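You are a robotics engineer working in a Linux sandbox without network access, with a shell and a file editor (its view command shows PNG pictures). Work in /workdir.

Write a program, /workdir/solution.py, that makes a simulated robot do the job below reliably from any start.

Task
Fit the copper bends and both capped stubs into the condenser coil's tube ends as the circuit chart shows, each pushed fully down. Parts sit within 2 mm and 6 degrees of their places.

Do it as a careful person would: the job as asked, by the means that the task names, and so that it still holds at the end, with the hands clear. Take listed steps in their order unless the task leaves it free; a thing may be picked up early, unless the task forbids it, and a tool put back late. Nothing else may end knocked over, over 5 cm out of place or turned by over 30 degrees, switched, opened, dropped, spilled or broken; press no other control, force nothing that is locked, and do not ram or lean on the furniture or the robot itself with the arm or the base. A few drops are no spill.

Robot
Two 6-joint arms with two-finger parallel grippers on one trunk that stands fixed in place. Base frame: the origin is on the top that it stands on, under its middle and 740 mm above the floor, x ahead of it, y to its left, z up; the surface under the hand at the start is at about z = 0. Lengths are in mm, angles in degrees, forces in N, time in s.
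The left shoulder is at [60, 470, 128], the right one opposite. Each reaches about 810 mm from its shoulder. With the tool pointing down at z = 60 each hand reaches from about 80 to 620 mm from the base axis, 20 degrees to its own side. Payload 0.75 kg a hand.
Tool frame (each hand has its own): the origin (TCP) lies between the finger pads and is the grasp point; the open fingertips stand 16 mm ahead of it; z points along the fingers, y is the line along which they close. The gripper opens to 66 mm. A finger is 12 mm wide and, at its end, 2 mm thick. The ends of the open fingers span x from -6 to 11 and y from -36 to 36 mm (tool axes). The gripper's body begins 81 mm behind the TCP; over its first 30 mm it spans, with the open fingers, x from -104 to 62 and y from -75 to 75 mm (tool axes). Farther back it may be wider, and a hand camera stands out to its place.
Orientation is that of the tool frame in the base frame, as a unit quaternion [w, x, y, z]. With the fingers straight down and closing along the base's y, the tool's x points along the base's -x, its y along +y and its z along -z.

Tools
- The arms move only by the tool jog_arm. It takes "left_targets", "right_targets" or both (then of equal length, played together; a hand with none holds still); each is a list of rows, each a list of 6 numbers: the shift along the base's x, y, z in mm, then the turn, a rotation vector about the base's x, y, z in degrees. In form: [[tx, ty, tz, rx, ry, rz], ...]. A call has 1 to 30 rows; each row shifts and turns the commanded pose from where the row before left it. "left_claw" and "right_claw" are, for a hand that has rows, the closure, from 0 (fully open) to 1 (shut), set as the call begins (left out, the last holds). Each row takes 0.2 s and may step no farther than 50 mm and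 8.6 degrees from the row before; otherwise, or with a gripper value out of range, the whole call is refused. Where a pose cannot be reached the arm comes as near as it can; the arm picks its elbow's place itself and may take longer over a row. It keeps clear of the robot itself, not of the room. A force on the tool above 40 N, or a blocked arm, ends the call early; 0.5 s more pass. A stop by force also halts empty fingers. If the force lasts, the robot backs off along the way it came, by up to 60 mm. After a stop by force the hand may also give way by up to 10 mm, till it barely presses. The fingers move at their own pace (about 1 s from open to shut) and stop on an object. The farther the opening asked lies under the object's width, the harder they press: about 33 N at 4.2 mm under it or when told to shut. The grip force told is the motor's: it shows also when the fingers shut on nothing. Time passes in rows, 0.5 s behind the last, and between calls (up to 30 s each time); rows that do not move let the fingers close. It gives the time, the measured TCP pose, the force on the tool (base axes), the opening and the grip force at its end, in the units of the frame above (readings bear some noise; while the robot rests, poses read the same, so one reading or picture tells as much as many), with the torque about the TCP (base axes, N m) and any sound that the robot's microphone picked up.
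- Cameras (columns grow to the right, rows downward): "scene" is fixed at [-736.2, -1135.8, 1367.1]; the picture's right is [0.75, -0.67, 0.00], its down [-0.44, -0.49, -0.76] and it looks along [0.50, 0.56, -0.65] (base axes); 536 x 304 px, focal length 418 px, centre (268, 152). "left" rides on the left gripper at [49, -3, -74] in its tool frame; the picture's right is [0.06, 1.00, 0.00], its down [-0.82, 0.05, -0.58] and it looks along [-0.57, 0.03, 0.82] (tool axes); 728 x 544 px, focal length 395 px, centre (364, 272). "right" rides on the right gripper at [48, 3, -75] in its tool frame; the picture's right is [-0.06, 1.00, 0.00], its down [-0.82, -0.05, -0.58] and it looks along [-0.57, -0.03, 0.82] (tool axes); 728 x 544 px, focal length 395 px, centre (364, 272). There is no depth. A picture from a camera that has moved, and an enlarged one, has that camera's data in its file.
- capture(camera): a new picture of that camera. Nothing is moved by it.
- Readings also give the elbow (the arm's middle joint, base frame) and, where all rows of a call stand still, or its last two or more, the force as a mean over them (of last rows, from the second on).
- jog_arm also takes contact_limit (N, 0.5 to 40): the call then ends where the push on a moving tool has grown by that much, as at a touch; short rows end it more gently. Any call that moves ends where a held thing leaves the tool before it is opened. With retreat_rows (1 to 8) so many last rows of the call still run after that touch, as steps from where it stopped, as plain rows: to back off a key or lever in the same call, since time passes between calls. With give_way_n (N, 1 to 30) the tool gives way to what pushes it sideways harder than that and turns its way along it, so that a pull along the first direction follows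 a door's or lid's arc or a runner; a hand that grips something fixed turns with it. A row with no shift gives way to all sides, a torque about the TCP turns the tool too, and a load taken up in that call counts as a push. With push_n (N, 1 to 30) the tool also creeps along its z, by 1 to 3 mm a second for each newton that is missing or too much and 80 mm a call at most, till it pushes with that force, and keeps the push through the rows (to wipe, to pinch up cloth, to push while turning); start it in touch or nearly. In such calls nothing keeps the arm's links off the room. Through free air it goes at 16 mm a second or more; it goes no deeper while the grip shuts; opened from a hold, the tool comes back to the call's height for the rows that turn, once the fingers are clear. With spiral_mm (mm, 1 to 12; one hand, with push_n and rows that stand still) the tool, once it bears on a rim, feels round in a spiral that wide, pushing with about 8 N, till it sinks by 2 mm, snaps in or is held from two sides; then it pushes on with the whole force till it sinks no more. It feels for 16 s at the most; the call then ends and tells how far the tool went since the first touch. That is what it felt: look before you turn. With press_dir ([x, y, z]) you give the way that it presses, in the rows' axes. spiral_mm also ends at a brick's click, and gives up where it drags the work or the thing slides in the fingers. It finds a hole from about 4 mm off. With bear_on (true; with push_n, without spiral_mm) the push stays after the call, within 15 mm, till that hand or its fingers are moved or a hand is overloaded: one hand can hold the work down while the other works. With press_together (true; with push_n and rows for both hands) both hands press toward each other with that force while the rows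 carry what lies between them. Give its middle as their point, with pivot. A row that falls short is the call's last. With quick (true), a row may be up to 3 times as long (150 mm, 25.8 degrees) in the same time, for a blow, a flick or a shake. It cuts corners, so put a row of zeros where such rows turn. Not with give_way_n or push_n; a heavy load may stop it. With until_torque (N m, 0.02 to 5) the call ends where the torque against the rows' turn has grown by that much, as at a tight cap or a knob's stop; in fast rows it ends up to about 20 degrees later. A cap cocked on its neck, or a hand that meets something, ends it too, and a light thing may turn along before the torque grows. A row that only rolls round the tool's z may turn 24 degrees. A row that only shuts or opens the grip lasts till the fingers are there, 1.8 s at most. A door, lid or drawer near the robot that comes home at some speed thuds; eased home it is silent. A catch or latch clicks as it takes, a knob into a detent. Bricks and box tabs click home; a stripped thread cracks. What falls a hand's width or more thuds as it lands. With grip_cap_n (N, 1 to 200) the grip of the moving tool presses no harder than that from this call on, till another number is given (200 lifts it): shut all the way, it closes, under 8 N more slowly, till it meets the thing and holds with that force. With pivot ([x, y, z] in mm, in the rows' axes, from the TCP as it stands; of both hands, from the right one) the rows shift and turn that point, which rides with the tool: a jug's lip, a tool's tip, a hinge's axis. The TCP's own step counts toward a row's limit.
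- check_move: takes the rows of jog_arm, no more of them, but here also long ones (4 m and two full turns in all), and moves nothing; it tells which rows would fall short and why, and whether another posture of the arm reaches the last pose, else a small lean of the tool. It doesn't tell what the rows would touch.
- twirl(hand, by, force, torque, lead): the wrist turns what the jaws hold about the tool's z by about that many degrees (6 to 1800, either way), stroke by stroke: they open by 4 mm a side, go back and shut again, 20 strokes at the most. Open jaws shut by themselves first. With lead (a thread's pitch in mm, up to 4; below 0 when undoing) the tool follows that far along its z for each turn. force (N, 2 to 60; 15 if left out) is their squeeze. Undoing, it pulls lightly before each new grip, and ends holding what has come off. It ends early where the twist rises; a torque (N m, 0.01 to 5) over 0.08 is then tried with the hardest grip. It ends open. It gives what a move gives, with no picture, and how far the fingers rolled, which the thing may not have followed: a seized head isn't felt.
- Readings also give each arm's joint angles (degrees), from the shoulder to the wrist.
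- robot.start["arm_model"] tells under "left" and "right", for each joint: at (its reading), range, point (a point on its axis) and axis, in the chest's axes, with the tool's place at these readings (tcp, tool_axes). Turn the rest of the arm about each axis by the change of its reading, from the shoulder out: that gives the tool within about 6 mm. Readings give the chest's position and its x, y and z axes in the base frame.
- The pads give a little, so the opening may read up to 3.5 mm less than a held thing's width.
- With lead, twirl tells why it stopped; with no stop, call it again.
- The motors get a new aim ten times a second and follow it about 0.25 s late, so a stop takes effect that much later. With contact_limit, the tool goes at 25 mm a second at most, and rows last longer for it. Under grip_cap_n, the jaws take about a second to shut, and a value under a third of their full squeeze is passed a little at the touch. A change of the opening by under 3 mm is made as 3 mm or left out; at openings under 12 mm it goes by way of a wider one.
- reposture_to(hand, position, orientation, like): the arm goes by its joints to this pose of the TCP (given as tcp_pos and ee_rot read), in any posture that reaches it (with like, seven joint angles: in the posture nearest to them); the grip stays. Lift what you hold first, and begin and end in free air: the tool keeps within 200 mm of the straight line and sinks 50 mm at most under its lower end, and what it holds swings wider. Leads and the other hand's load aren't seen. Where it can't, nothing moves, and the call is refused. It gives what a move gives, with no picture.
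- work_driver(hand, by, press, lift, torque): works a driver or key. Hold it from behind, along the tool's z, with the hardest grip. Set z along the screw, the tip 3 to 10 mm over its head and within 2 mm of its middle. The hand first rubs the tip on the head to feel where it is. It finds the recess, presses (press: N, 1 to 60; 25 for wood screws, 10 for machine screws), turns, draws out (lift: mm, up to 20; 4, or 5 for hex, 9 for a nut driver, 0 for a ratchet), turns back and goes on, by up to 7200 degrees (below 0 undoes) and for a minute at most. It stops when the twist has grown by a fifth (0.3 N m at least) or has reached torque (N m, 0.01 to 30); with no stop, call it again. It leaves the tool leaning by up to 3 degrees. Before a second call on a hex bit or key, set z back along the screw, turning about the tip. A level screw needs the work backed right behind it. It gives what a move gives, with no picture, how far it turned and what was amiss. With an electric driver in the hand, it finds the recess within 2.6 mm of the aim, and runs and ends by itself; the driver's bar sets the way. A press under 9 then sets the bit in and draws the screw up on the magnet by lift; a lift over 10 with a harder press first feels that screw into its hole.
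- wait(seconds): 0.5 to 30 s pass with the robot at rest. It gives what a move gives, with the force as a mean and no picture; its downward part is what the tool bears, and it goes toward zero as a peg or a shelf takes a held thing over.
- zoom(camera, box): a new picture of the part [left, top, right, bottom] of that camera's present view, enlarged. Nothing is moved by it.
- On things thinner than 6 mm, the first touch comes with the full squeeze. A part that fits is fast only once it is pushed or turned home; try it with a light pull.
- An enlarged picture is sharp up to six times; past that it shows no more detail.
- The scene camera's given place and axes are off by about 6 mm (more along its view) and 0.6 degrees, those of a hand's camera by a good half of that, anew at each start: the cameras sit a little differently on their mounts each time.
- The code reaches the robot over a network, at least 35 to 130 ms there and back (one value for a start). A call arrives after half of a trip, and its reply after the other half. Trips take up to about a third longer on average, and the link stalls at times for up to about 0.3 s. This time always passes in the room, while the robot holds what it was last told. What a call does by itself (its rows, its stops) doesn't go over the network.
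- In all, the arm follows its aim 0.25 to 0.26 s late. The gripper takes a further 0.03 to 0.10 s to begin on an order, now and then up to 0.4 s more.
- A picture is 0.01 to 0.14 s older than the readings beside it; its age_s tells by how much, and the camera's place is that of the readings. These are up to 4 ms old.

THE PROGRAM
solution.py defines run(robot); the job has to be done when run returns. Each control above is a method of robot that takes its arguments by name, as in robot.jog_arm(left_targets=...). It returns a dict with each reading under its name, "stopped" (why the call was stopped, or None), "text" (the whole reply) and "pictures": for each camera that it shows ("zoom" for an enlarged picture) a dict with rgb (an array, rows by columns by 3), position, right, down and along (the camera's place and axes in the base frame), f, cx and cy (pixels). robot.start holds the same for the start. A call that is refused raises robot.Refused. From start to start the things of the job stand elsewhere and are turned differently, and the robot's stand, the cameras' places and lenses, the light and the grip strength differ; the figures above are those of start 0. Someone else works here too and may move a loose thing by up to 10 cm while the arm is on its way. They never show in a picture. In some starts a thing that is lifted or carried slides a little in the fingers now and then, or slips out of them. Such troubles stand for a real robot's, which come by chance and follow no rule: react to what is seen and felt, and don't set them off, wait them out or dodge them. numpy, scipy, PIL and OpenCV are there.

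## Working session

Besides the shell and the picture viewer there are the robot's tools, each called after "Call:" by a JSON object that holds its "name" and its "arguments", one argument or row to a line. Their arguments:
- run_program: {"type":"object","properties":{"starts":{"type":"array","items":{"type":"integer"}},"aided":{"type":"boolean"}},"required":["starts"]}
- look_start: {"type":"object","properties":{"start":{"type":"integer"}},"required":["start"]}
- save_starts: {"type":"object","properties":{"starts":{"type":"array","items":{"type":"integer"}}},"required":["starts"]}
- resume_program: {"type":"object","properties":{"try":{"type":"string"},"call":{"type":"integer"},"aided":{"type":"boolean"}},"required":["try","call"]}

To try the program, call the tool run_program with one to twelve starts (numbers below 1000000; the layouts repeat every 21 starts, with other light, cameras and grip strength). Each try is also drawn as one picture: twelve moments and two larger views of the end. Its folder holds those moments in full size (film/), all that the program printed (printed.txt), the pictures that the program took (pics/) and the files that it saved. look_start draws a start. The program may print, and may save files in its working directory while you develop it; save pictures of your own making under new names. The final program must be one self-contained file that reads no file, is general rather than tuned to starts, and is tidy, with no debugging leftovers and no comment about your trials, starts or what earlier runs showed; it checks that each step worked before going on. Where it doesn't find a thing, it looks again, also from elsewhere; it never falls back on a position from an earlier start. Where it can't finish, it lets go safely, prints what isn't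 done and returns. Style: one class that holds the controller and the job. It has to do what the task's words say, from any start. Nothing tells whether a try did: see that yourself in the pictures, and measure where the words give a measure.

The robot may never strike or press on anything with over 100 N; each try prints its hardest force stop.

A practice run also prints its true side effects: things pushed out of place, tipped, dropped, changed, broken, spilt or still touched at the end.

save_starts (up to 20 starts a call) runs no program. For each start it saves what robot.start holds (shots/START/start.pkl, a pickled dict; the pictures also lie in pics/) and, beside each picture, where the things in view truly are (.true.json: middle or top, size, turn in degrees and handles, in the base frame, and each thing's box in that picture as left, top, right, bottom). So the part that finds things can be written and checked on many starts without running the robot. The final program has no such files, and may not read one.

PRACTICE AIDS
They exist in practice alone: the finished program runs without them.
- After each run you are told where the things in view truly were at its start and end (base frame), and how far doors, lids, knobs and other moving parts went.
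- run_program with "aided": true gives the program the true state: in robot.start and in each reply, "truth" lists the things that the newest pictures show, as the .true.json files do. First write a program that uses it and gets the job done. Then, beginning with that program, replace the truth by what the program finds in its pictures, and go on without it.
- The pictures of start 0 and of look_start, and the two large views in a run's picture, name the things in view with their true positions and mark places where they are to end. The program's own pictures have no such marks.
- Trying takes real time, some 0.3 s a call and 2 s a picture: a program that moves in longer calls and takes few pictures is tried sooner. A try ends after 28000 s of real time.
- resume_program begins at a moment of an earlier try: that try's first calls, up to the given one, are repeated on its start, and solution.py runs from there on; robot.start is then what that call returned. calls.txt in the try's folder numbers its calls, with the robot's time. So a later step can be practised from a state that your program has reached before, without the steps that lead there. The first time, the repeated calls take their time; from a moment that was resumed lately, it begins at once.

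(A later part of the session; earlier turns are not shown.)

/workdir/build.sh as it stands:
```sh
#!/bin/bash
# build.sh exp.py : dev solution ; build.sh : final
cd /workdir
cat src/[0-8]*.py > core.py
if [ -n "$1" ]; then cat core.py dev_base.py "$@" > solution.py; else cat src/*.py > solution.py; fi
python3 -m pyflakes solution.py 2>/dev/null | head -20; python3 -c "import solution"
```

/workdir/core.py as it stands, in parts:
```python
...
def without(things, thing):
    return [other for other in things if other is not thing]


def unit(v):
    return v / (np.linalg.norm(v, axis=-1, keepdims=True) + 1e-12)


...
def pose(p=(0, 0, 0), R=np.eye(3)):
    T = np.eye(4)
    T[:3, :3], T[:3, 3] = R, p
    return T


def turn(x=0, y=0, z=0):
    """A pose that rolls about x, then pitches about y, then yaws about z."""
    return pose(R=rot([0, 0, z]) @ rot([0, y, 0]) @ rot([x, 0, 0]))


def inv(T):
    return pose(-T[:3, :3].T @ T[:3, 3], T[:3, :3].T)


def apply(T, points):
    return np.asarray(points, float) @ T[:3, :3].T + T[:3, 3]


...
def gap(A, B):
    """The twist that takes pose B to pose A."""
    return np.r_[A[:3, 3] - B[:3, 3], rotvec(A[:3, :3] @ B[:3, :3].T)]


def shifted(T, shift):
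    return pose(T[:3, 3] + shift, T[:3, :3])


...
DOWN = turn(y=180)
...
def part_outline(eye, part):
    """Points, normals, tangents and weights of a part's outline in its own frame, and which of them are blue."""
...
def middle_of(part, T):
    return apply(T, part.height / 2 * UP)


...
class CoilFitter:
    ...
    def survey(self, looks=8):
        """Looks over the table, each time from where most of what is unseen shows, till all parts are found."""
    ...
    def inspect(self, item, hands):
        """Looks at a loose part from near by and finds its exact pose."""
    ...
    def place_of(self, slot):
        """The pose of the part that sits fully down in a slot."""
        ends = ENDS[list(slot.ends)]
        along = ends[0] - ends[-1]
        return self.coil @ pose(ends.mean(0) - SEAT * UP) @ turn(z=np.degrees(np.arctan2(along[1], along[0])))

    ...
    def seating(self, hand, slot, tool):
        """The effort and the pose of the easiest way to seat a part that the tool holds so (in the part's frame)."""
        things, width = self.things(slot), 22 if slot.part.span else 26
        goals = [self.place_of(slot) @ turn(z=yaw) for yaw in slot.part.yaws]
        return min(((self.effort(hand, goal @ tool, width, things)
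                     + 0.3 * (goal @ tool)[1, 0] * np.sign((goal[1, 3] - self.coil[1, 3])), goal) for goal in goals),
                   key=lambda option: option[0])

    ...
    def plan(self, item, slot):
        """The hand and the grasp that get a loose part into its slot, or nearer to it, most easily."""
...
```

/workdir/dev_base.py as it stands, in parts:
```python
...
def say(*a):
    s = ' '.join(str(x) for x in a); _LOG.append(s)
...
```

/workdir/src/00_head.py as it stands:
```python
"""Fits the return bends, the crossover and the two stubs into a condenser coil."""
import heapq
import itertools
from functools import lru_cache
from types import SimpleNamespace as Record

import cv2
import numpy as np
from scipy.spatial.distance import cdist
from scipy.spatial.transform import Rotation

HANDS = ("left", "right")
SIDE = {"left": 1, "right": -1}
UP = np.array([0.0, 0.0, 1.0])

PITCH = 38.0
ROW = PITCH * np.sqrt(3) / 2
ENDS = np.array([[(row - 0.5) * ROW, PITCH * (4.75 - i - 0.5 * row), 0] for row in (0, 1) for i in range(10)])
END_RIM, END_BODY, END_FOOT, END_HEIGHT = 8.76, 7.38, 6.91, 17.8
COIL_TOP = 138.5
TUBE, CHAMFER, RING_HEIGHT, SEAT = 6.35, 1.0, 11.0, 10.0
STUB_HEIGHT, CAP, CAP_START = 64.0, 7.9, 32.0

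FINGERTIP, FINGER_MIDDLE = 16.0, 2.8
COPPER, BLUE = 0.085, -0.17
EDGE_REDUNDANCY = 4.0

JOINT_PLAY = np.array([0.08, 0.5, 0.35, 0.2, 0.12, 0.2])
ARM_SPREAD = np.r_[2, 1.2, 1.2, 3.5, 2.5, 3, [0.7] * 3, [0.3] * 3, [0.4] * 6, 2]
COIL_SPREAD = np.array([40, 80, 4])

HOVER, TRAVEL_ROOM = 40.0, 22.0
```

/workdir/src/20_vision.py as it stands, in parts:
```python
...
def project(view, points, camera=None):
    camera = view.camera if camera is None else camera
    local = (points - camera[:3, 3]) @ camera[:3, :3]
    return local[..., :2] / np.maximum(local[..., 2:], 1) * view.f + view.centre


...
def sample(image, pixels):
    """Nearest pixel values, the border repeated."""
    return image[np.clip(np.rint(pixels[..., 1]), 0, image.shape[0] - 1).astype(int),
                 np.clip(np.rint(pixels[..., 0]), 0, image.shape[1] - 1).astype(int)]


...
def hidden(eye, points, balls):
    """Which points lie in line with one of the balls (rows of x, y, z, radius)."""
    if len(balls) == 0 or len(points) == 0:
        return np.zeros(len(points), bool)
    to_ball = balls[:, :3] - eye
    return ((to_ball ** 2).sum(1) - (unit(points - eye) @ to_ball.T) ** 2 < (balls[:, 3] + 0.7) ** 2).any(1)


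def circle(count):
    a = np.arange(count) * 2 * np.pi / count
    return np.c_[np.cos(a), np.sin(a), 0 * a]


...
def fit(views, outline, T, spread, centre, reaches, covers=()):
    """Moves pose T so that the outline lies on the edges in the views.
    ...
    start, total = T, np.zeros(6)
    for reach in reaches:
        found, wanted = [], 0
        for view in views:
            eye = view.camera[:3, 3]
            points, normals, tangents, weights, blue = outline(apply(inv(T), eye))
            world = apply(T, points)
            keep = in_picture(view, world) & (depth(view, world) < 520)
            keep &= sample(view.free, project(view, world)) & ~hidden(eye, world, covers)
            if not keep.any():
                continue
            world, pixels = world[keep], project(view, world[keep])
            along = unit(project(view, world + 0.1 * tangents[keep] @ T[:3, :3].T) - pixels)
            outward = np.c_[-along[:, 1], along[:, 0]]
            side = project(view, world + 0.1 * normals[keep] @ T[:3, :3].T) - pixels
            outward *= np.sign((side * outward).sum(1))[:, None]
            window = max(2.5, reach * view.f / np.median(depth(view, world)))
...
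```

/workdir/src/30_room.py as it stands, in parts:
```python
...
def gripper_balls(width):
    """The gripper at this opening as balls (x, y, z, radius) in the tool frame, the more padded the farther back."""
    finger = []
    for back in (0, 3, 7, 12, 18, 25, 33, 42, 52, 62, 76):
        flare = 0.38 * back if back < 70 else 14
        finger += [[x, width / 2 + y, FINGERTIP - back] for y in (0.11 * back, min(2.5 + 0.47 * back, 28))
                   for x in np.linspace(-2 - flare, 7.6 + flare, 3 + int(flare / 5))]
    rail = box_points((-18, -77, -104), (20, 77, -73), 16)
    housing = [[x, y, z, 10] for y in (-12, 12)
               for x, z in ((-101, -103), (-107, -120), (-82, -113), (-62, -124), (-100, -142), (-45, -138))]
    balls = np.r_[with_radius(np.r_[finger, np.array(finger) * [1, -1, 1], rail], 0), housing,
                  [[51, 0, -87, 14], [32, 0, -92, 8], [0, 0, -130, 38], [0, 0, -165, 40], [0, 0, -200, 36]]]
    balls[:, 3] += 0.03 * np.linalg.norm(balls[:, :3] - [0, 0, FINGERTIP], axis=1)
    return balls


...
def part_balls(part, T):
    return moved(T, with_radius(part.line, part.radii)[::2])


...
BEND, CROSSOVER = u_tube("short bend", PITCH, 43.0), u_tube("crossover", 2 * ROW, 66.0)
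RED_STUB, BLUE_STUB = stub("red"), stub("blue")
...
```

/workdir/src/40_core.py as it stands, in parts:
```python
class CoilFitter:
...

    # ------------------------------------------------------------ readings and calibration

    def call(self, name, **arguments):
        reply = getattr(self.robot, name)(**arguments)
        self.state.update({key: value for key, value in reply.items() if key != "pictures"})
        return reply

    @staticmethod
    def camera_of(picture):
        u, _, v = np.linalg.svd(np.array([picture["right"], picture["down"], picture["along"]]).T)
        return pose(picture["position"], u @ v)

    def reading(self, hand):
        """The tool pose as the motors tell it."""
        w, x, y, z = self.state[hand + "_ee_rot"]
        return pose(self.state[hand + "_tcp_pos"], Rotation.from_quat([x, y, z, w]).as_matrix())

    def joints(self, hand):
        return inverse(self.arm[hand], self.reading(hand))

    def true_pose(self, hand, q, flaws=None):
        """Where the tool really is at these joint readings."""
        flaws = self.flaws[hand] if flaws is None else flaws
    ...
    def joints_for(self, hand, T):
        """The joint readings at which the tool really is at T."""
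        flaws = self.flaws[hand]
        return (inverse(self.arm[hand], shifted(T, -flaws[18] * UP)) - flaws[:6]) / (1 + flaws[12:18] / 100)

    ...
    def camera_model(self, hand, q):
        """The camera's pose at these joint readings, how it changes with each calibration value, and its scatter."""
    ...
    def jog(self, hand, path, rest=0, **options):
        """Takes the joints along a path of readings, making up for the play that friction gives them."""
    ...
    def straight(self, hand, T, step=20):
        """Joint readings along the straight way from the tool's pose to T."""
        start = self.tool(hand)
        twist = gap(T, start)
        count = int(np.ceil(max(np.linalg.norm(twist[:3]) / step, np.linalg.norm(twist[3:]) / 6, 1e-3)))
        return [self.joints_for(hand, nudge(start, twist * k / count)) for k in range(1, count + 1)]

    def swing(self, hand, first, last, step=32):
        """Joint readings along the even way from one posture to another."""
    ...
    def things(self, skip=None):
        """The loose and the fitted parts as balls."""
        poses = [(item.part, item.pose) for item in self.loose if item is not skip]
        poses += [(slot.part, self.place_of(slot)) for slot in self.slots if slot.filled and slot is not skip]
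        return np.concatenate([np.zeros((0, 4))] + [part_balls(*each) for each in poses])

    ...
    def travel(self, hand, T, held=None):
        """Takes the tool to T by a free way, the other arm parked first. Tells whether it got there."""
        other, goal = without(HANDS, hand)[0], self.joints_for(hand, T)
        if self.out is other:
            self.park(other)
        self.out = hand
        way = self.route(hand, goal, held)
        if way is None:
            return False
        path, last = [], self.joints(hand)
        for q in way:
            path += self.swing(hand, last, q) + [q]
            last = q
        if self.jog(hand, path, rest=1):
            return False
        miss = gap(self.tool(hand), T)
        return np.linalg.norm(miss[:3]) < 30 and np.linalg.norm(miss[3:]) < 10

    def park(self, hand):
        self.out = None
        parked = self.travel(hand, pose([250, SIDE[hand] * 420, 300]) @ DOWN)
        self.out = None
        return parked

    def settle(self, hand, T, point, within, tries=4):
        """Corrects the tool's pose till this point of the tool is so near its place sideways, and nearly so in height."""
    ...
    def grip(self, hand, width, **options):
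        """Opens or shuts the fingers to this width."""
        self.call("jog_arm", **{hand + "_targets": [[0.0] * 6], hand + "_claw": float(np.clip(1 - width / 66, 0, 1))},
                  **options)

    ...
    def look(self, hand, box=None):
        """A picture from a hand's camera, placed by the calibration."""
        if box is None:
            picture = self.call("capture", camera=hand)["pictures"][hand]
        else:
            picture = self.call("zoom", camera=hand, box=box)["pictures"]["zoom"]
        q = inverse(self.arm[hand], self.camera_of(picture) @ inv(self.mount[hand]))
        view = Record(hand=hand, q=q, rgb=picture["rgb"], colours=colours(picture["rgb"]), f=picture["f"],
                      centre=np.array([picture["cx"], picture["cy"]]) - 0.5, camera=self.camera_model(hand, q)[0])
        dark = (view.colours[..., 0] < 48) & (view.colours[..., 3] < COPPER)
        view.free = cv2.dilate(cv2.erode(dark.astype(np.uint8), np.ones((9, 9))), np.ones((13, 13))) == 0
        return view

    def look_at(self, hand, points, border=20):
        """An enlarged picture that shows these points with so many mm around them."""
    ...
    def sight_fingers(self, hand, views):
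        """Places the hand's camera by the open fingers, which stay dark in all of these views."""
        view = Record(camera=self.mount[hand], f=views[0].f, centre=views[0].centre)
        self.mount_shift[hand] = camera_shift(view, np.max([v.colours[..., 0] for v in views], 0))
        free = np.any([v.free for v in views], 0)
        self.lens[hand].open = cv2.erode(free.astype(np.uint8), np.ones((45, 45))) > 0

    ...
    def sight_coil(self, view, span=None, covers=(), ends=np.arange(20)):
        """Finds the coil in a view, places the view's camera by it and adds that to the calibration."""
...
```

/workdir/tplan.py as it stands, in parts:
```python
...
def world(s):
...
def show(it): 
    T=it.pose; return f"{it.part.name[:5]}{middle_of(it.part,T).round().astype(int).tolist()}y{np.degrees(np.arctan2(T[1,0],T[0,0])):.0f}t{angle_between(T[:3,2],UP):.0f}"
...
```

View /workdir/start0/pics/000_scene.png

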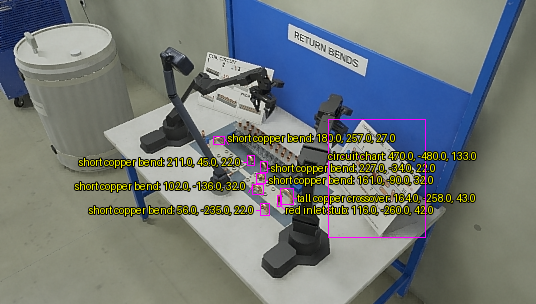

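View /workdir/start0/pics/000_left.png

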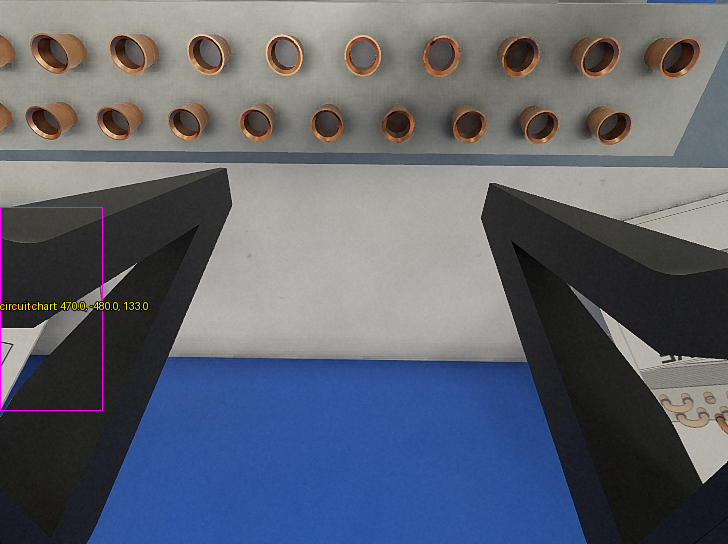

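```bash
cd /workdir && python3 - <<'E'
from tplan import *
for s in range(21):
    me=world(s); print(s,me.coil[1,3],' '.join(show(i).replace('short','') for i in me.loose))
E
cat runs/008_start1/log.txt | head -40; ls runs/008_start1; cat shots/0/pics/000_left.true.json | head -c 1200
```

```text
0 0.0 [211, 45, 22]y-99t0 [180, 257, 27]y151t15 [56, -235, 22]y-97t0 [161, -90, 32]y101t0 [227, -34, 22]y82t0 [102, -136, 32]y103t0 cross[164, -258, 43]y-90t0 red s[116, -260, 42]y-90t0
1 0.0 [217, 246, 22]y120t0 [233, 177, 22]y95t0 [127, 345, 7]y-62t91 [50, 240, 22]y-131t0 [-1, -304, 22]y-33t0 [215, -29, 22]y-58t0 [139, 76, 32]y-105t0 [213, -96, 22]y-37t0 cross[164, -258, 43]y-90t0 blue [116, 260, 42]y-90t0 red s[116, -260, 42]y-90t0
2 0.0 [216, 280, 22]y158t0 [23, 292, 22]y147t0 [209, 13, 22]y-37t0 [216, 201, 22]y-116t0 [126, 202, 32]y-156t0 [-36, -111, 22]y-6t0 [166, -388, 22]y-40t0 [104, -52, 32]y-109t0 cross[164, -258, 43]y-90t0 blue [116, 260, 42]y-90t0 red s[116, -260, 42]y-90t0
3 0.0 [248, 395, 22]y2t0 [207, 3, 22]y177t0 [219, 91, 7]y23t91 [63, -173, 7]y131t91 [215, -215, 22]y-50t0 [60, 98, 22]y179t0 [213, -387, 22]y-144t0 [188, -129, 27]y63t15 cross[164, -258, 43]y-90t0 blue [116, 260, 42]y-90t0 red s[116, -260, 42]y-90t0
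4 50.0 [173, 338, 32]y56t0 [226, -89, 22]y-112t0 [9, -111, 22]y-130t0 [50, 177, 22]y48t0 [138, -85, 32]y107t0 [166, 195, 32]y-31t0 [146, 261, 32]y-92t0 [197, 84, 7]y58t91 cross[164, -208, 43]y-90t0 blue [116, 310, 42]y-90t0 red s[116, -210, 42]y-90t0
5 50.0 [194, 277, 27]y15t15 [-25, 303, 22]y105t0 [154, 353, 27]y-109t15 [41, -94, 22]y177t0 [73, 245, 27]y179t14 [225, 171, 22]y121t0 [115, 201, 32]y30t0 [55, -247, 22]y-111t0 cross[164, -208, 43]y-90t0 blue [116, 310, 42]y-90t0 red s[116, -210, 42]y-90t0
6 50.0 [194, 404, 22]y-135t0 [11, 223, 22]y122t0 [174, 54, 7]y-90t91 [209, 57, 22]y-95t0 [92, -160, 27]y-34t15 [133, -338, 22]y-32t0 [226, -281, 22]y-69t0 [131, -88, 32]y-105t0 cross[164, -208, 43]y-90t0 red s[116, -210, 42]y-90t0
7 -50.0 [81, 275, 22]y-163t0 [215, -31, 22]y-161t0 [29, -96, 22]y-96t0 [21, 168, 22]y46t0 [146, 118, 32]y72t0 [211, -82, 7]y132t91 [210, 64, 22]y-153t0 [90, -4, 22]y-78t0 cross[164, -308, 43]y-90t0 blue [116, 210, 42]y-90t0 red s[116, -310, 42]y-90t0
8 0.0 [11, 278, 22]y62t0 [65, 136, 7]y-99t91 [163, 191, 32]y-143t0 [246, -401, 22]y-131t0 [87, -219, 27]y17t15 [157, -2, 11]y18t86 cross[164, -258, 43]y-90t0 blue [116, 260, 42]y-90t0 red s[116, -260, 42]y-90t0
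9 0.0 [217, 176, 22]y-41t0 [231, 320, 22]y76t0 [127, 181, 32]y154t0 [131, 363, 22]y16t0 [14, -256, 22]y14t0 [212, 11, 22]y-133t0 [261, -372, 22]y41t0 [-7, 97, 22]y108t0 cross[164, -258, 43]y-90t0 blue [116, 260, 42]y-90t0 red s[116, -260, 42]y-90t0
10 50.0 [191, -120, 27]y137t16 [164, 47, 25]y127t12 [219, 81, 22]y140t0 [136, 262, 32]y150t0 [163, -55, 32]y6t0 [223, -285, 22]y-167t0 [27, -111, 22]y-139t0 cross[164, -208, 43]y-90t0 blue [116, 310, 42]y-90t0 red s[116, -210, 42]y-90t0
11 0.0 [84, 112, 27]y-8t15 [229, -87, 22]y105t0 [219, -293, 22]y101t0 [182, 180, 32]y77t0 [169, 265, 32]y48t0 [-47, -100, 22]y64t0 [190, 33, 27]y-68t15 [21, -262, 22]y-159t0 cross[164, -258, 43]y-90t0 blue [116, 260, 42]y-90t0 red s[116, -260, 42]y-90t0
12 50.0 [116, 184, 32]y18t0 [269, 357, 7]y-67t91 [15, 129, 22]y60t0 [-25, 257, 22]y-14t0 [251, -255, 22]y126t0 [142, 59, 27]y140t0 [97, 268, 27]y-14t15 [217, 145, 22]y-42t0 cross[164, -208, 43]y-90t0 blue [116, 310, 42]y-90t0 red s[116, -210, 42]y-90t0
13 0.0 [209, -67, 22]y-92t0 [194, -136, 27]y43t16 [271, 367, 22]y-135t0 [36, 272, 22]y92t0 [197, 204, 27]y-161t16 [-43, -82, 22]y-117t0 [182, 15, 22]y-3t0 [207, 68, 22]y-153t0 cross[164, -258, 43]y-90t0 blue [116, 260, 42]y-90t0 red s[116, -260, 42]y-90t0
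14 0.0 [229, -105, 22]y-74t0 [174, 243, 32]y136t0 [127, 11, 25]y-39t8 [-30, 110, 22]y156t0 [151, -344, 22]y99t0 [234, -319, 22]y110t0 [31, 244, 22]y-137t0 [-3, -228, 22]y-169t0 cross[164, -258, 43]y-90t0 blue [116, 260, 42]y-90t0 red s[116, -260, 42]y-90t0
15 50.0 [35, -161, 22]y67t0 [187, 427, 22]y-97t0 [132, 143, 32]y87t0 [219, -7, 22]y-44t0 [211, 56, 22]y142t0 [116, -104, 32]y-90t0 [28, 191, 22]y116t0 [220, -125, 22]y-143t0 cross[164, -208, 43]y-90t0 blue [116, 310, 42]y-90t0 red s[116, -210, 42]y-90t0
16 -50.0 [129, -236, 32]y-108t0 [118, -160, 32]y-139t0 [54, -72, 22]y-83t0 [-34, 102, 22]y55t0 [28, 154, 22]y73t0 [198, -421, 22]y70t0 [183, -64, 7]y158t91 [1, -242, 22]y32t0 cross[164, -308, 43]y-90t0 blue [116, 210, 42]y-90t0 red s[116, -310, 42]y-90t0
17 50.0 [216, 222, 22]y-27t0 [212, 122, 22]y-99t0 [62, 180, 22]y115t0 [22, 330, 22]y70t0 [74, -287, 22]y-95t0 [163, 99, 32]y-70t0 [211, 302, 7]y88t91 [176, -291, 22]y-117t0 cross[164, -208, 43]y-90t0 blue [116, 310, 42]y-90t0 red s[116, -210, 42]y-90t0
18 50.0 [44, 331, 22]y-61t0 [159, 299, 32]y105t0 [217, 117, 7]y113t91 [228, -33, 22]y-96t0 [132, -135, 32]y-91t0 [244, -286, 22]y68t0 [92, 47, 22]y140t0 cross[164, -208, 43]y-90t0 blue [116, 310, 42]y-90t0
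19 50.0 [32, 234, 22]y92t0 [182, 409, 22]y6t0 [145, -7, 32]y-46t0 [210, 68, 22]y101t0 [60, -230, 22]y43t0 [136, 101, 32]y83t0 [161, -333, 22]y155t0 [190, -119, 27]y-42t17 cross[164, -208, 43]y-90t0 blue [116, 310, 42]y-90t0 red s[116, -210, 42]y-90t0
20 0.0 [53, -241, 22]y56t0 [78, 66, 22]y117t0 [161, 320, 12]y-122t94 [112, 166, 32]y132t0 [38, 230, 22]y107t0 [225, -372, 22]y66t0 [207, -57, 7]y-88t91 [225, -115, 22]y88t0 cross[164, -258, 43]y-90t0 blue [116, 260, 42]y-90t0 red s[116, -260, 42]y-90t0
left 0 True 0.8490309153017314 356 0.94 [267.05  -7.4  134.  ] [ 0.53  0.21  0.15 -2.41  0.2  -0.72 -0.08  0.01  0.11  0.01  0.04 -0.01] -0.11546706505628541
left 1 True 1.537703827536575 290 0.86 [266.01  -5.01 134.  ] [ 0.49 -0.27  0.53 -2.4   0.33 -0.98 -0.43  0.12  0.47  0.04  0.13 -0.02] -0.5147767819898923
left 2 False None None None [266.01  -5.01 134.  ] [ 0.49 -0.27  0.53 -2.4   0.33 -0.98 -0.43  0.12  0.47  0.04  0.13 -0.02] -0.5147767819898923
left 3 False None None None [266.01  -5.01 134.  ] [ 0.49 -0.27  0.53 -2.4   0.33 -0.98 -0.43  0.12  0.47  0.04  0.13 -0.02] -0.5147767819898923
left 4 True 2.439903916133698 302 0.93 [268.44  -4.09 134.  ] [ 0.41 -0.33  0.58 -2.52  0.65 -1.16 -3.8   0.48  0.71  0.27 -0.15 -0.02] -0.5947120450144334
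left 5 True 0.30276729987872175 475 0.87 [268.48  -3.72 134.  ] [ 0.38 -0.39  0.63 -2.47  0.68 -1.29 -3.95  0.45  0.63  0.3  -0.08 -0.03] -0.785542853519241
right 0 True 4.491296653136889 327 0.9 [276.26   0.55 134.  ] [-1.94 -0.48  0.65  3.5   0.92 -2.45 -0.1  -1.9   0.86 -0.07  0.06 -0.02] -0.8709244090340732
right 1 True 3.328780323003984 316 0.88 [273.26  -0.03 134.  ] [-1.26 -0.67  0.75  3.5   0.72 -1.33  0.34 -4.09  1.17 -0.12  0.14  0.04] -1.5062636380737044
right 2 False None None None [273.26  -0.03 134.  ] [-1.26 -0.67  0.75  3.5   0.72 -1.33  0.34 -4.09  1.17 -0.12  0.14  0.04] -1.5062636380737044
right 3 True 3.4581850178821445 394 0.8 [275.89   1.89 134.  ] [-1.52 -0.48  0.63  3.89  0.84 -1.79 -1.51 -2.5   1.13 -0.04 -0.28  0.  ] -1.6380664547520205
right 4 True 1.778883876808263 306 0.91 [274.87   1.85 134.  ] [-1.38 -0.64  0.69  3.89  0.88 -1.44 -1.11 -2.29  1.63  0.01 -0.29  0.01] -2.0339170967369573
right 5 True 0.6649640578783033 455 0.83 [274.36   1.93 134.  ] [-1.32 -0.7   0.71  3.91  0.9  -1.25 -0.98 -2.22  2.33  0.03 -0.28  0.01] -1.7984857598746524
[ 0.6 -0.8 -0.3] [-1.5 -1.4 -0.6] [ 0.6  0.6 -0.4] want [-0.05 -0.13 -0.67  0.14  0.51 -0.14] err [-0.02  0.13 -0.11  0.06 -0.12  0.08]
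[ 1.3 -0.9  0.4] [-1.2 -0.7 -1.8] [ 2.   0.5 -1.8] want [-0.05  0.05  0.24  0.2  -0.43  0.25] err [ 0.03 -0.05 -0.01  0.1  -0.42  0.36]
[-0.7 -0.4 -1.3] [ 0.4 -0.1  0.6] [0.3 0.8 0. ] want [-0.32 -0.49  0.29 -0.06  0.07 -0.14] err [-0.13  0.36 -0.21  0.01  0.37 -0.36]
[0.5 1.3 1.7] [-0.7  0.   0.2] [1.  0.2 0.4] want [ 0.38  0.29  0.01  0.   -0.02  0.05] err [ 0.13 -0.35  0.13  0.09 -0.03  0.54]
[-0.8  0.4  0.7] [ 0.9 -0.3 -1.8] [ 0.  -1.2 -1.7] want [-0.56  0.3  -0.31  0.06  0.2  -0.57] err [-0.2  -0.34  0.31  0.26 -0.24 -0.31]
[-0.5 -0.4 -1.7] [-0.7  0.6 -0.7] [ 0.7 -0.4  0.9] want [-0.07 -0.57  0.8   0.04 -0.58 -0.08] err [ 0.    0.13  0.16 -0.19 -0.14  0.01]
[ 0.   0.2 -0.1] [-0.9  0.6 -0.3] [ 2.1 -0.   0.6] want [-0.54 -0.27  0.52 -0.21  0.18 -0.83] err [-0.07  0.12 -0.14  0.18  0.24 -0.19]
[0.7 0.4 0.9] [-0.7 -0.  -0.2] [-0.6  0.6  1.4] want [-0.71  0.22  0.2   0.04  0.23 -0.49] err [ 0.05 -0.12 -0.01  0.13 -0.04 -0.09]
[ 0.6 -2.3 -1. ] [ 0.8 -0.7 -6.1] [-0.6  1.  -0.9] want [ 0.08 -0.59  1.09 -0.11 -0.74  0.09] err [-0.11  0.62 -0.86  0.15  0.22 -0.13]
[ 0.2  1.3 -0.7] [-0.3  1.4  3.8] [ 0.5 -0.1  3.7] want [ 0.26 -0.14  0.45 -0.14 -0.29 -0.1 ] err [ 0.17 -0.45  0.88 -0.22 -0.56 -0.12]
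[ 0.7  0.3 -7.1] [ 0.4  0.4 -2.3] [-0.7 -1.9  0.7] want [ 0.19 -0.24  1.12 -0.33 -0.15 -0.18] err [ 0.15  0.37  0.75 -0.17 -0.52 -0.42]
[ 0.7 -0.2 -0.3] [-1.1 -0.4 -0.5] [-0.8  0.5  4.6] want [-0.02 -0.68  1.67  0.22 -0.85 -0.15] err [-0.   -0.14  0.28  0.16 -0.43 -0.03]
[ 0.7 -0.8  4.8] [-0.8  0.6 -0.5] [-0.8  0.5 -1. ] want [ 0.15  0.52  0.01  0.25 -0.25  0.2 ] err [ 0.08 -0.41 -0.25 -0.12 -0.24 -0.05]
[-0.5 -0.6 -3.9] [ 1.  -0.7 -0.1] [ 1.8 -1.7  0.1] want [-0.3   0.1   0.02  0.29 -0.49 -0.24] err [-0.12  0.34  0.17  0.12 -0.12 -0.16]
[-1.  -0.3 -3.5] [-0.3  1.2 -1.6] [-0.6  0.5 -0.1] want [-0.17 -0.61  1.04 -0.   -0.18 -0.14] err [-0.11  0.02  0.64 -0.   -0.49 -0.18]
[ 0.  -0.2 -3.5] [-0.9  0.1 -1.6] [ 0.7 -0.8  2.9] want [-0.27 -0.04  0.43  0.19 -0.43 -0.2 ] err [-0.03  0.03  0.63  0.06 -0.57 -0.12]
calls.txt
dev.pkl
film
film.png
log.txt
pics
printed.txt
solution.py
{"time_s": 0.0, "things": [{"name": "short copper bend", "centre": [211.0, 45.0, 22.0], "size": [51.0, 13.0, 43.0], "yaw": -99.0, "tilt": 0, "foot_top_z": [0.0, 43.0]}, {"name": "short copper bend", "centre": [180.0, 257.0, 27.0], "size": [51.0, 13.0, 43.0], "yaw": 151.0, "tilt": 15, "foot_top_z": [0.0, 55.0]}, {"name": "short copper bend", "centre": [56.0, -235.0, 22.0], "size": [51.0, 13.0, 43.0], "yaw": -97.0, "tilt": 0, "foot_top_z": [0.0, 43.0]}, {"name": "short copper bend", "centre": [161.0, -90.0, 32.0], "size": [51.0, 13.0, 43.0], "yaw": 101.0, "tilt": 0, "foot_top_z": [10.0, 53.0]}, {"name": "short copper bend", "centre": [227.0, -34.0, 22.0], "size": [51.0, 13.0, 43.0], "yaw": 82.0, "tilt": 0, "foot_top_z": [0.0, 43.0]}, {"name": "short copper bend", "centre": [102.0, -136.0, 32.0], "size": [51.0, 13.0, 43.0], "yaw": 103.0, "tilt": 0, "foot_top_z": [10.0, 53.0]}, {"name": "tall copper crossover",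 "centre": [164.0, -258.0, 43.0], "size": [79.0, 13.0, 66.0], "yaw": -90.0, "tilt": 0, "foot_top_z": [10.0, 76.0]}, {"name": "red inlet stub", "centre": [116.0, -260.0, 42.0], "size": [16.0, 16.0, 64.0], "yaw": -90.0, "tilt": 0, "foot_top_z": [10.0, 74.0]}, {"name": "circuit char
```

```bash
cd /workdir && python3 - <<'E'
import re
def sub(f,a,b,n=1):
    s=open(f).read(); assert a in s,(f,a); open(f,'w').write(s.replace(a,b,n))
sub('src/30_room.py',"balls[:, 3] += 0.03 * np.linalg.norm(balls[:, :3] - [0, 0, FINGERTIP], axis=1)","balls[:, 3] += 0.03 * np.hypot(balls[:, 0] - FINGER_MIDDLE, balls[:, 2] - FINGERTIP)")
sub('src/20_vision.py','''def circle(count):''','''def behind_fingers(view, points):
    """Which points the fingers hide from the hand's own camera."""
    local = apply(view.eye @ inv(view.camera), points)
    way = local[:, None] + unit(view.eye[:3, 3] - local)[:, None] * np.arange(1.5, 60, 1.5)[:, None] ** 1.45
    ahead = unit(local - view.eye[:3, 3])[:, None] * np.arange(30, 130, 2.0)[:, None] + view.eye[:3, 3]
    back, out = FINGERTIP - ahead[..., 2], abs(ahead[..., 1]) - view.width / 2
    inside = ((back > -1) & (out > 0.11 * back - 0.5) & (out < 3.5 + 0.47 * back)
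              & (abs(ahead[..., 0] - FINGER_MIDDLE) < 5.8 + 0.38 * back))
    return (inside & (ahead[..., 2] < local[:, 2:] + 1)).any(1)


def circle(count):''')
sub('src/20_vision.py','''    way = local[:, None] + unit(view.eye[:3, 3] - local)[:, None] * np.arange(1.5, 60, 1.5)[:, None] ** 1.45
''','')
sub('src/20_vision.py',"keep &= sample(view.free, project(view, world)) & ~hidden(eye, world, covers)","keep &= ~behind_fingers(view, world) & ~hidden(eye, world, covers)")
sub('src/40_core.py','''camera=self.camera_model(hand, q)[0])
        dark''','''camera=self.camera_model(hand, q)[0],
                      eye=self.eye(hand), width=self.state[hand + "_width"])
        dark''')
sub('src/00_head.py',"HOVER, TRAVEL_ROOM = 40.0, 22.0\n",'''HOVER, TRAVEL_ROOM = 40.0, 22.0
COIL_VIEWS = [(-25, 150, 290, 0, 0), (-20, 90, 215, 0, 0), (0, 40, 200, 70, 0), (20, 80, 210, -170, -10),
              (-40, 170, 230, -50, 10), (-40, 110, 300, 0, 8), (10, 170, 240, 40, 0), (-10, 20, 230, 0, 0)]
CHART = [(10, 1), (11, 12), (2, 3), (13, 4), (5, 15), (16, 17), (7, 8), (18, 9), (14, 6), (0,), (19,)]
''')
E
cat > src/45_bearings.py <<'E'

    def get_bearings(self):
        """Finds the coil with each hand's camera from several sides, which also calibrates the arms."""
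        for hand in HANDS:
            self.jog(hand, self.swing(hand, self.joints(hand), self.joints_for(hand, self.parked(hand))))
        for hand in HANDS:
            side, views, sighted = SIDE[hand], [self.look(hand)], 0
            for x, y, z, yaw, pitch in COIL_VIEWS:
                T = pose(self.coil[:3, 3] * [1, 1, 0] + [x, side * y, z]) @ turn(y=pitch, z=side * yaw) @ DOWN
                if sighted == 5 or (z < 280 and not sighted) or not self.travel(hand, T):
                    continue
                views.append(self.look(hand))
                self.sight_fingers(hand, views)
                views[-1].camera = self.camera_model(hand, views[-1].q)[0]
                span = 18 if sighted else 45 if self.sightings else np.array([70, 130])
                sighted += self.sight_coil(views[-1], span)
            if sighted < 3:
                return False
        return True
E
python3 - <<'E'
def sub(f,a,b,n=1):
    s=open(f).read(); assert a in s,(f,a); open(f,'w').write(s.replace(a,b,n))
sub('/workdir/src/40_core.py','''    def park(self, hand):
        self.out = None
        parked = self.travel(hand, pose([250, SIDE[hand] * 420, 300]) @ DOWN)
''','''    @staticmethod
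    def parked(hand):
        return pose([250, SIDE[hand] * 420, 300]) @ DOWN

    def park(self, hand):
        self.out = None
        parked = self.travel(hand, self.parked(hand))
''')
sub('/workdir/src/40_core.py',"if self.out is other:","if self.out == other:")
sub('/workdir/src/40_core.py','return [other for other in things if other is not thing]','') if 0 else None
E
cat > src/70_handle.py <<'E'

    # ------------------------------------------------------------ handling

    def reach(self, hand, T, point, within, step=8):
        """Goes straight to T and corrects the pose there."""
        return not self.jog(hand, self.straight(hand, T, step), rest=1) and self.settle(hand, T, point, within)

    def see_hold(self, view, held):
        """Finds how the part sits in the fingers."""
        tool = view.camera @ inv(view.eye)
        R = np.kron(np.eye(2), tool[:3, :3])
        prior = R @ np.diag(1 / np.array([2.5, 0.7, 2.5, 2, 5, 2]) ** 2) @ R.T
        result = fit([view], lambda eye: part_outline(eye, held.part), tool @ held.pose, prior, tool[:3, 3],
                     (3, 2, 1.2, 0.7))
        if result is None or result.share < 0.5:
            return False
        held.pose = inv(tool) @ result.pose
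        return True

    def pick(self, item, hand, grasp):
        """Takes a loose part up. Gives what is held, or None."""
        part, tip = item.part, [FINGER_MIDDLE, 0, FINGERTIP]
        self.grip(hand, grasp.opening)
        if not self.travel(hand, item.pose @ grasp.tool @ pose(-HOVER * UP)):
            return None
        view = self.look_at(hand, apply(item.pose, part.line))
        found = self.refine(view, part, item.pose, [4, 4, 4, 2, 2, 3], (5, 3, 2, 1.2, 0.7), self.things(item))
        if found is None or found.share < 0.5:
            return None
        item.pose = found.pose
        T = item.pose @ grasp.tool
        self.reach(hand, T @ pose(-18 * UP), tip, 2)
        self.reach(hand, T, tip, 1.2, 5)
        self.grip(hand, 0)
        held = Record(part=part, pose=inv(self.tool(hand)) @ item.pose)
        self.loose = without(self.loose, item)
        self.jog(hand, self.straight(hand, shifted(self.tool(hand), HOVER * UP), 10), rest=1)
        return held
E
cat > e4.py <<'E'
class Exp(Dev):
    def truth(self,tag,near):
        for t in self.state.get('truth') or []:
            if np.linalg.norm(np.array(t['centre'])-near)<35: say('   TRUTH',tag,t['name'],t['centre'],t['yaw'],t['tilt'],t.get('foot_top_z'))
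    def st(self,h,tag,T=None,P=np.zeros(3)):
        s=self.state; say(self.n,tag,'t',s['time_s'],'F',s[h+'_force'],'w',s[h+'_width'],'at',apply(self.tool(h),P),'' if T is None else ('miss',apply(self.tool(h),P)-apply(T,P),gap(self.tool(h),T)[3:]))
    def refine(self,view,part,T,*a,**k):
        r=super().refine(view,part,T,*a,**k); say(self.n,' refine',r and (r.count,round(r.share,2),r.moved)); view.parts=getattr(view,'parts',[])+[(part.name,r and r.pose)]; return r
    def main(self):
        t=time.time(); say('bearings',self.get_bearings(),len(self.sightings),self.coil[:3,3],self.flaws,self.mount_shift,time.time()-t)
        self.slots=[Record(part=BEND if k<8 else (CROSSOVER,BLUE_STUB,RED_STUB)[k-8],ends=e,filled=False) for k,e in enumerate(CHART)]
        t=time.time(); self.survey(); say('survey',self.n,time.time()-t,[(i.part.name,middle_of(i.part,i.pose).round(),round(i.quality,2)) for i in self.loose])
        for k,slot in enumerate(self.slots[:3]):
            for item in sorted([i for i in self.loose if i.part is slot.part],key=lambda i:-i.pose[1,3]):
                if self.inspect(item,HANDS):
                    cost,p=self.plan(item,slot); say('plan',middle_of(item.part,item.pose),cost,p and p.direct); self.truth('insp',middle_of(item.part,item.pose))
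                    if p and p.direct: break
            h=p.hand; held=self.pick(item,h,p.grasp); self.st(h,'picked'); 
            if held is None: continue
            say('held',gap(held.pose,inv(p.grasp.tool)))
            v=self.look_at(h,apply(self.tool(h)@held.pose,held.part.line),10); say('hold',self.see_hold(v,held),gap(held.pose,inv(p.grasp.tool))); v.parts=[(held.part.name,v.camera@inv(v.eye)@held.pose)]; self.truth('held',self.tool(h)[:3,3])
            e,goal=self.seating(h,slot,inv(held.pose)); say('travel',self.travel(h,shifted(goal,HOVER*UP)@inv(held.pose),held))
            for up in (HOVER,SEAT+6):
                v=self.look(h); ok=self.sight_coil(v,covers=np.r_[self.things(),part_balls(held.part,self.tool(h)@held.pose)]); say('coil',ok,getattr(v,'chi',None),hasattr(v,'fit') and (v.fit.count,v.fit.share))
                bias=self.camera_model(h,v.q)[0]@inv(v.camera); goal=min((self.place_of(slot)@turn(z=y) for y in slot.part.yaws),key=lambda G:np.linalg.norm(gap(G,goal)))
                say('bias',gap(bias@goal,goal))
                v=self.look_at(h,apply(self.tool(h)@held.pose,held.part.line),15); say('hold',self.see_hold(v,held),gap(held.pose,inv(p.grasp.tool))); v.parts=[(held.part.name,v.camera@inv(v.eye)@held.pose)]
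                T=bias@goal@inv(held.pose); P=held.pose[:3,3]
                self.reach(h,shifted(T,(SEAT+6)*UP),P,0.8); self.st(h,'above',T,P)
            self.truth('above',T[:3,3])
            for f in ((5,10,20,30),(15,30),(30,))[k]:
                r=self.call('jog_arm',**{h+'_targets':[[0.0]*6]*10},push_n=f,press_dir=[0,0,-1]); self.st(h,f'push{f}',T,P); say(r['text'][:300] if k==0 else r['text'][:100]); 
                v=self.look_at(h,apply(self.tool(h)@held.pose,held.part.line),15); self.truth('push',T[:3,3])
            self.play[h]*=0
            self.grip(h,24); self.st(h,'open',T,P); self.jog(h,self.straight(h,shifted(self.tool(h),HOVER*UP),10),rest=1); slot.filled=True
            v=self.look_at(h,apply(goal,held.part.line),20); self.refine(v,held.part,goal,[3,3,4,4,4,3]); self.truth('end',T[:3,3])
E
./build.sh e4.py
```

```text
(no output)
```

Call:
{"name": "run_program", "arguments": {
  "starts": [7],
  "aided": true
}}

```text
start 7: the program ran to its end; ended at 233 s after 135 calls; force stops 2, the hardest at 49 N; side effects: none; picture: runs/009_start7/film.png
truly, at the start (base frame, mm): short copper bend middle [81.0, 275.0, 22.0], turned -163.0 degrees; short copper bend middle [215.0, -31.0, 22.0], turned -161.0 degrees; short copper bend middle [29.0, -96.0, 22.0], turned -96.0 degrees; short copper bend middle [21.0, 168.0, 22.0], turned 46.0 degrees; short copper bend middle [146.0, 118.0, 32.0], turned 72.0 degrees; short copper bend middle [211.0, -82.0, 6.0], turned 132.0 degrees; short copper bend middle [210.0, 64.0, 22.0], turned -153.0 degrees; short copper bend middle [90.0, -4.0, 22.0], turned -78.0 degrees; tall copper crossover middle [164.0, -308.0, 43.0], turned -90.0 degrees; blue outlet stub middle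 [116.0, 210.0, 42.0], turned -90.0 degrees; red inlet stub middle [116.0, -310.0, 42.0], turned -90.0 degrees; circuit chart middle [469.0, -506.0, 133.0], turned -108.0 degrees
truly, at the end (base frame, mm): short copper bend middle [280.0, 102.0, 147.0], turned -150.0 degrees; short copper bend middle [215.0, -31.0, 22.0], turned -161.0 degrees; short copper bend middle [29.0, -96.0, 22.0], turned -96.0 degrees; short copper bend middle [296.0, 55.0, 147.0], turned 90.0 degrees; short copper bend middle [264.0, 35.0, 147.0], turned -90.0 degrees; short copper bend middle [211.0, -82.0, 6.0], turned 132.0 degrees; short copper bend middle [210.0, 64.0, 22.0], turned -153.0 degrees; short copper bend middle [90.0, -4.0, 22.0], turned -78.0 degrees; tall copper crossover middle [164.0, -308.0, 43.0], turned -90.0 degrees; blue outlet stub middle [116.0, 210.0, 42.0], turned -90.0 degrees; red inlet stub middle [116.0, -310.0, 42.0], turned -90.0 degrees; circuit chart middle [469.0, -506.0, 133.0], turned -108.0 degrees
```

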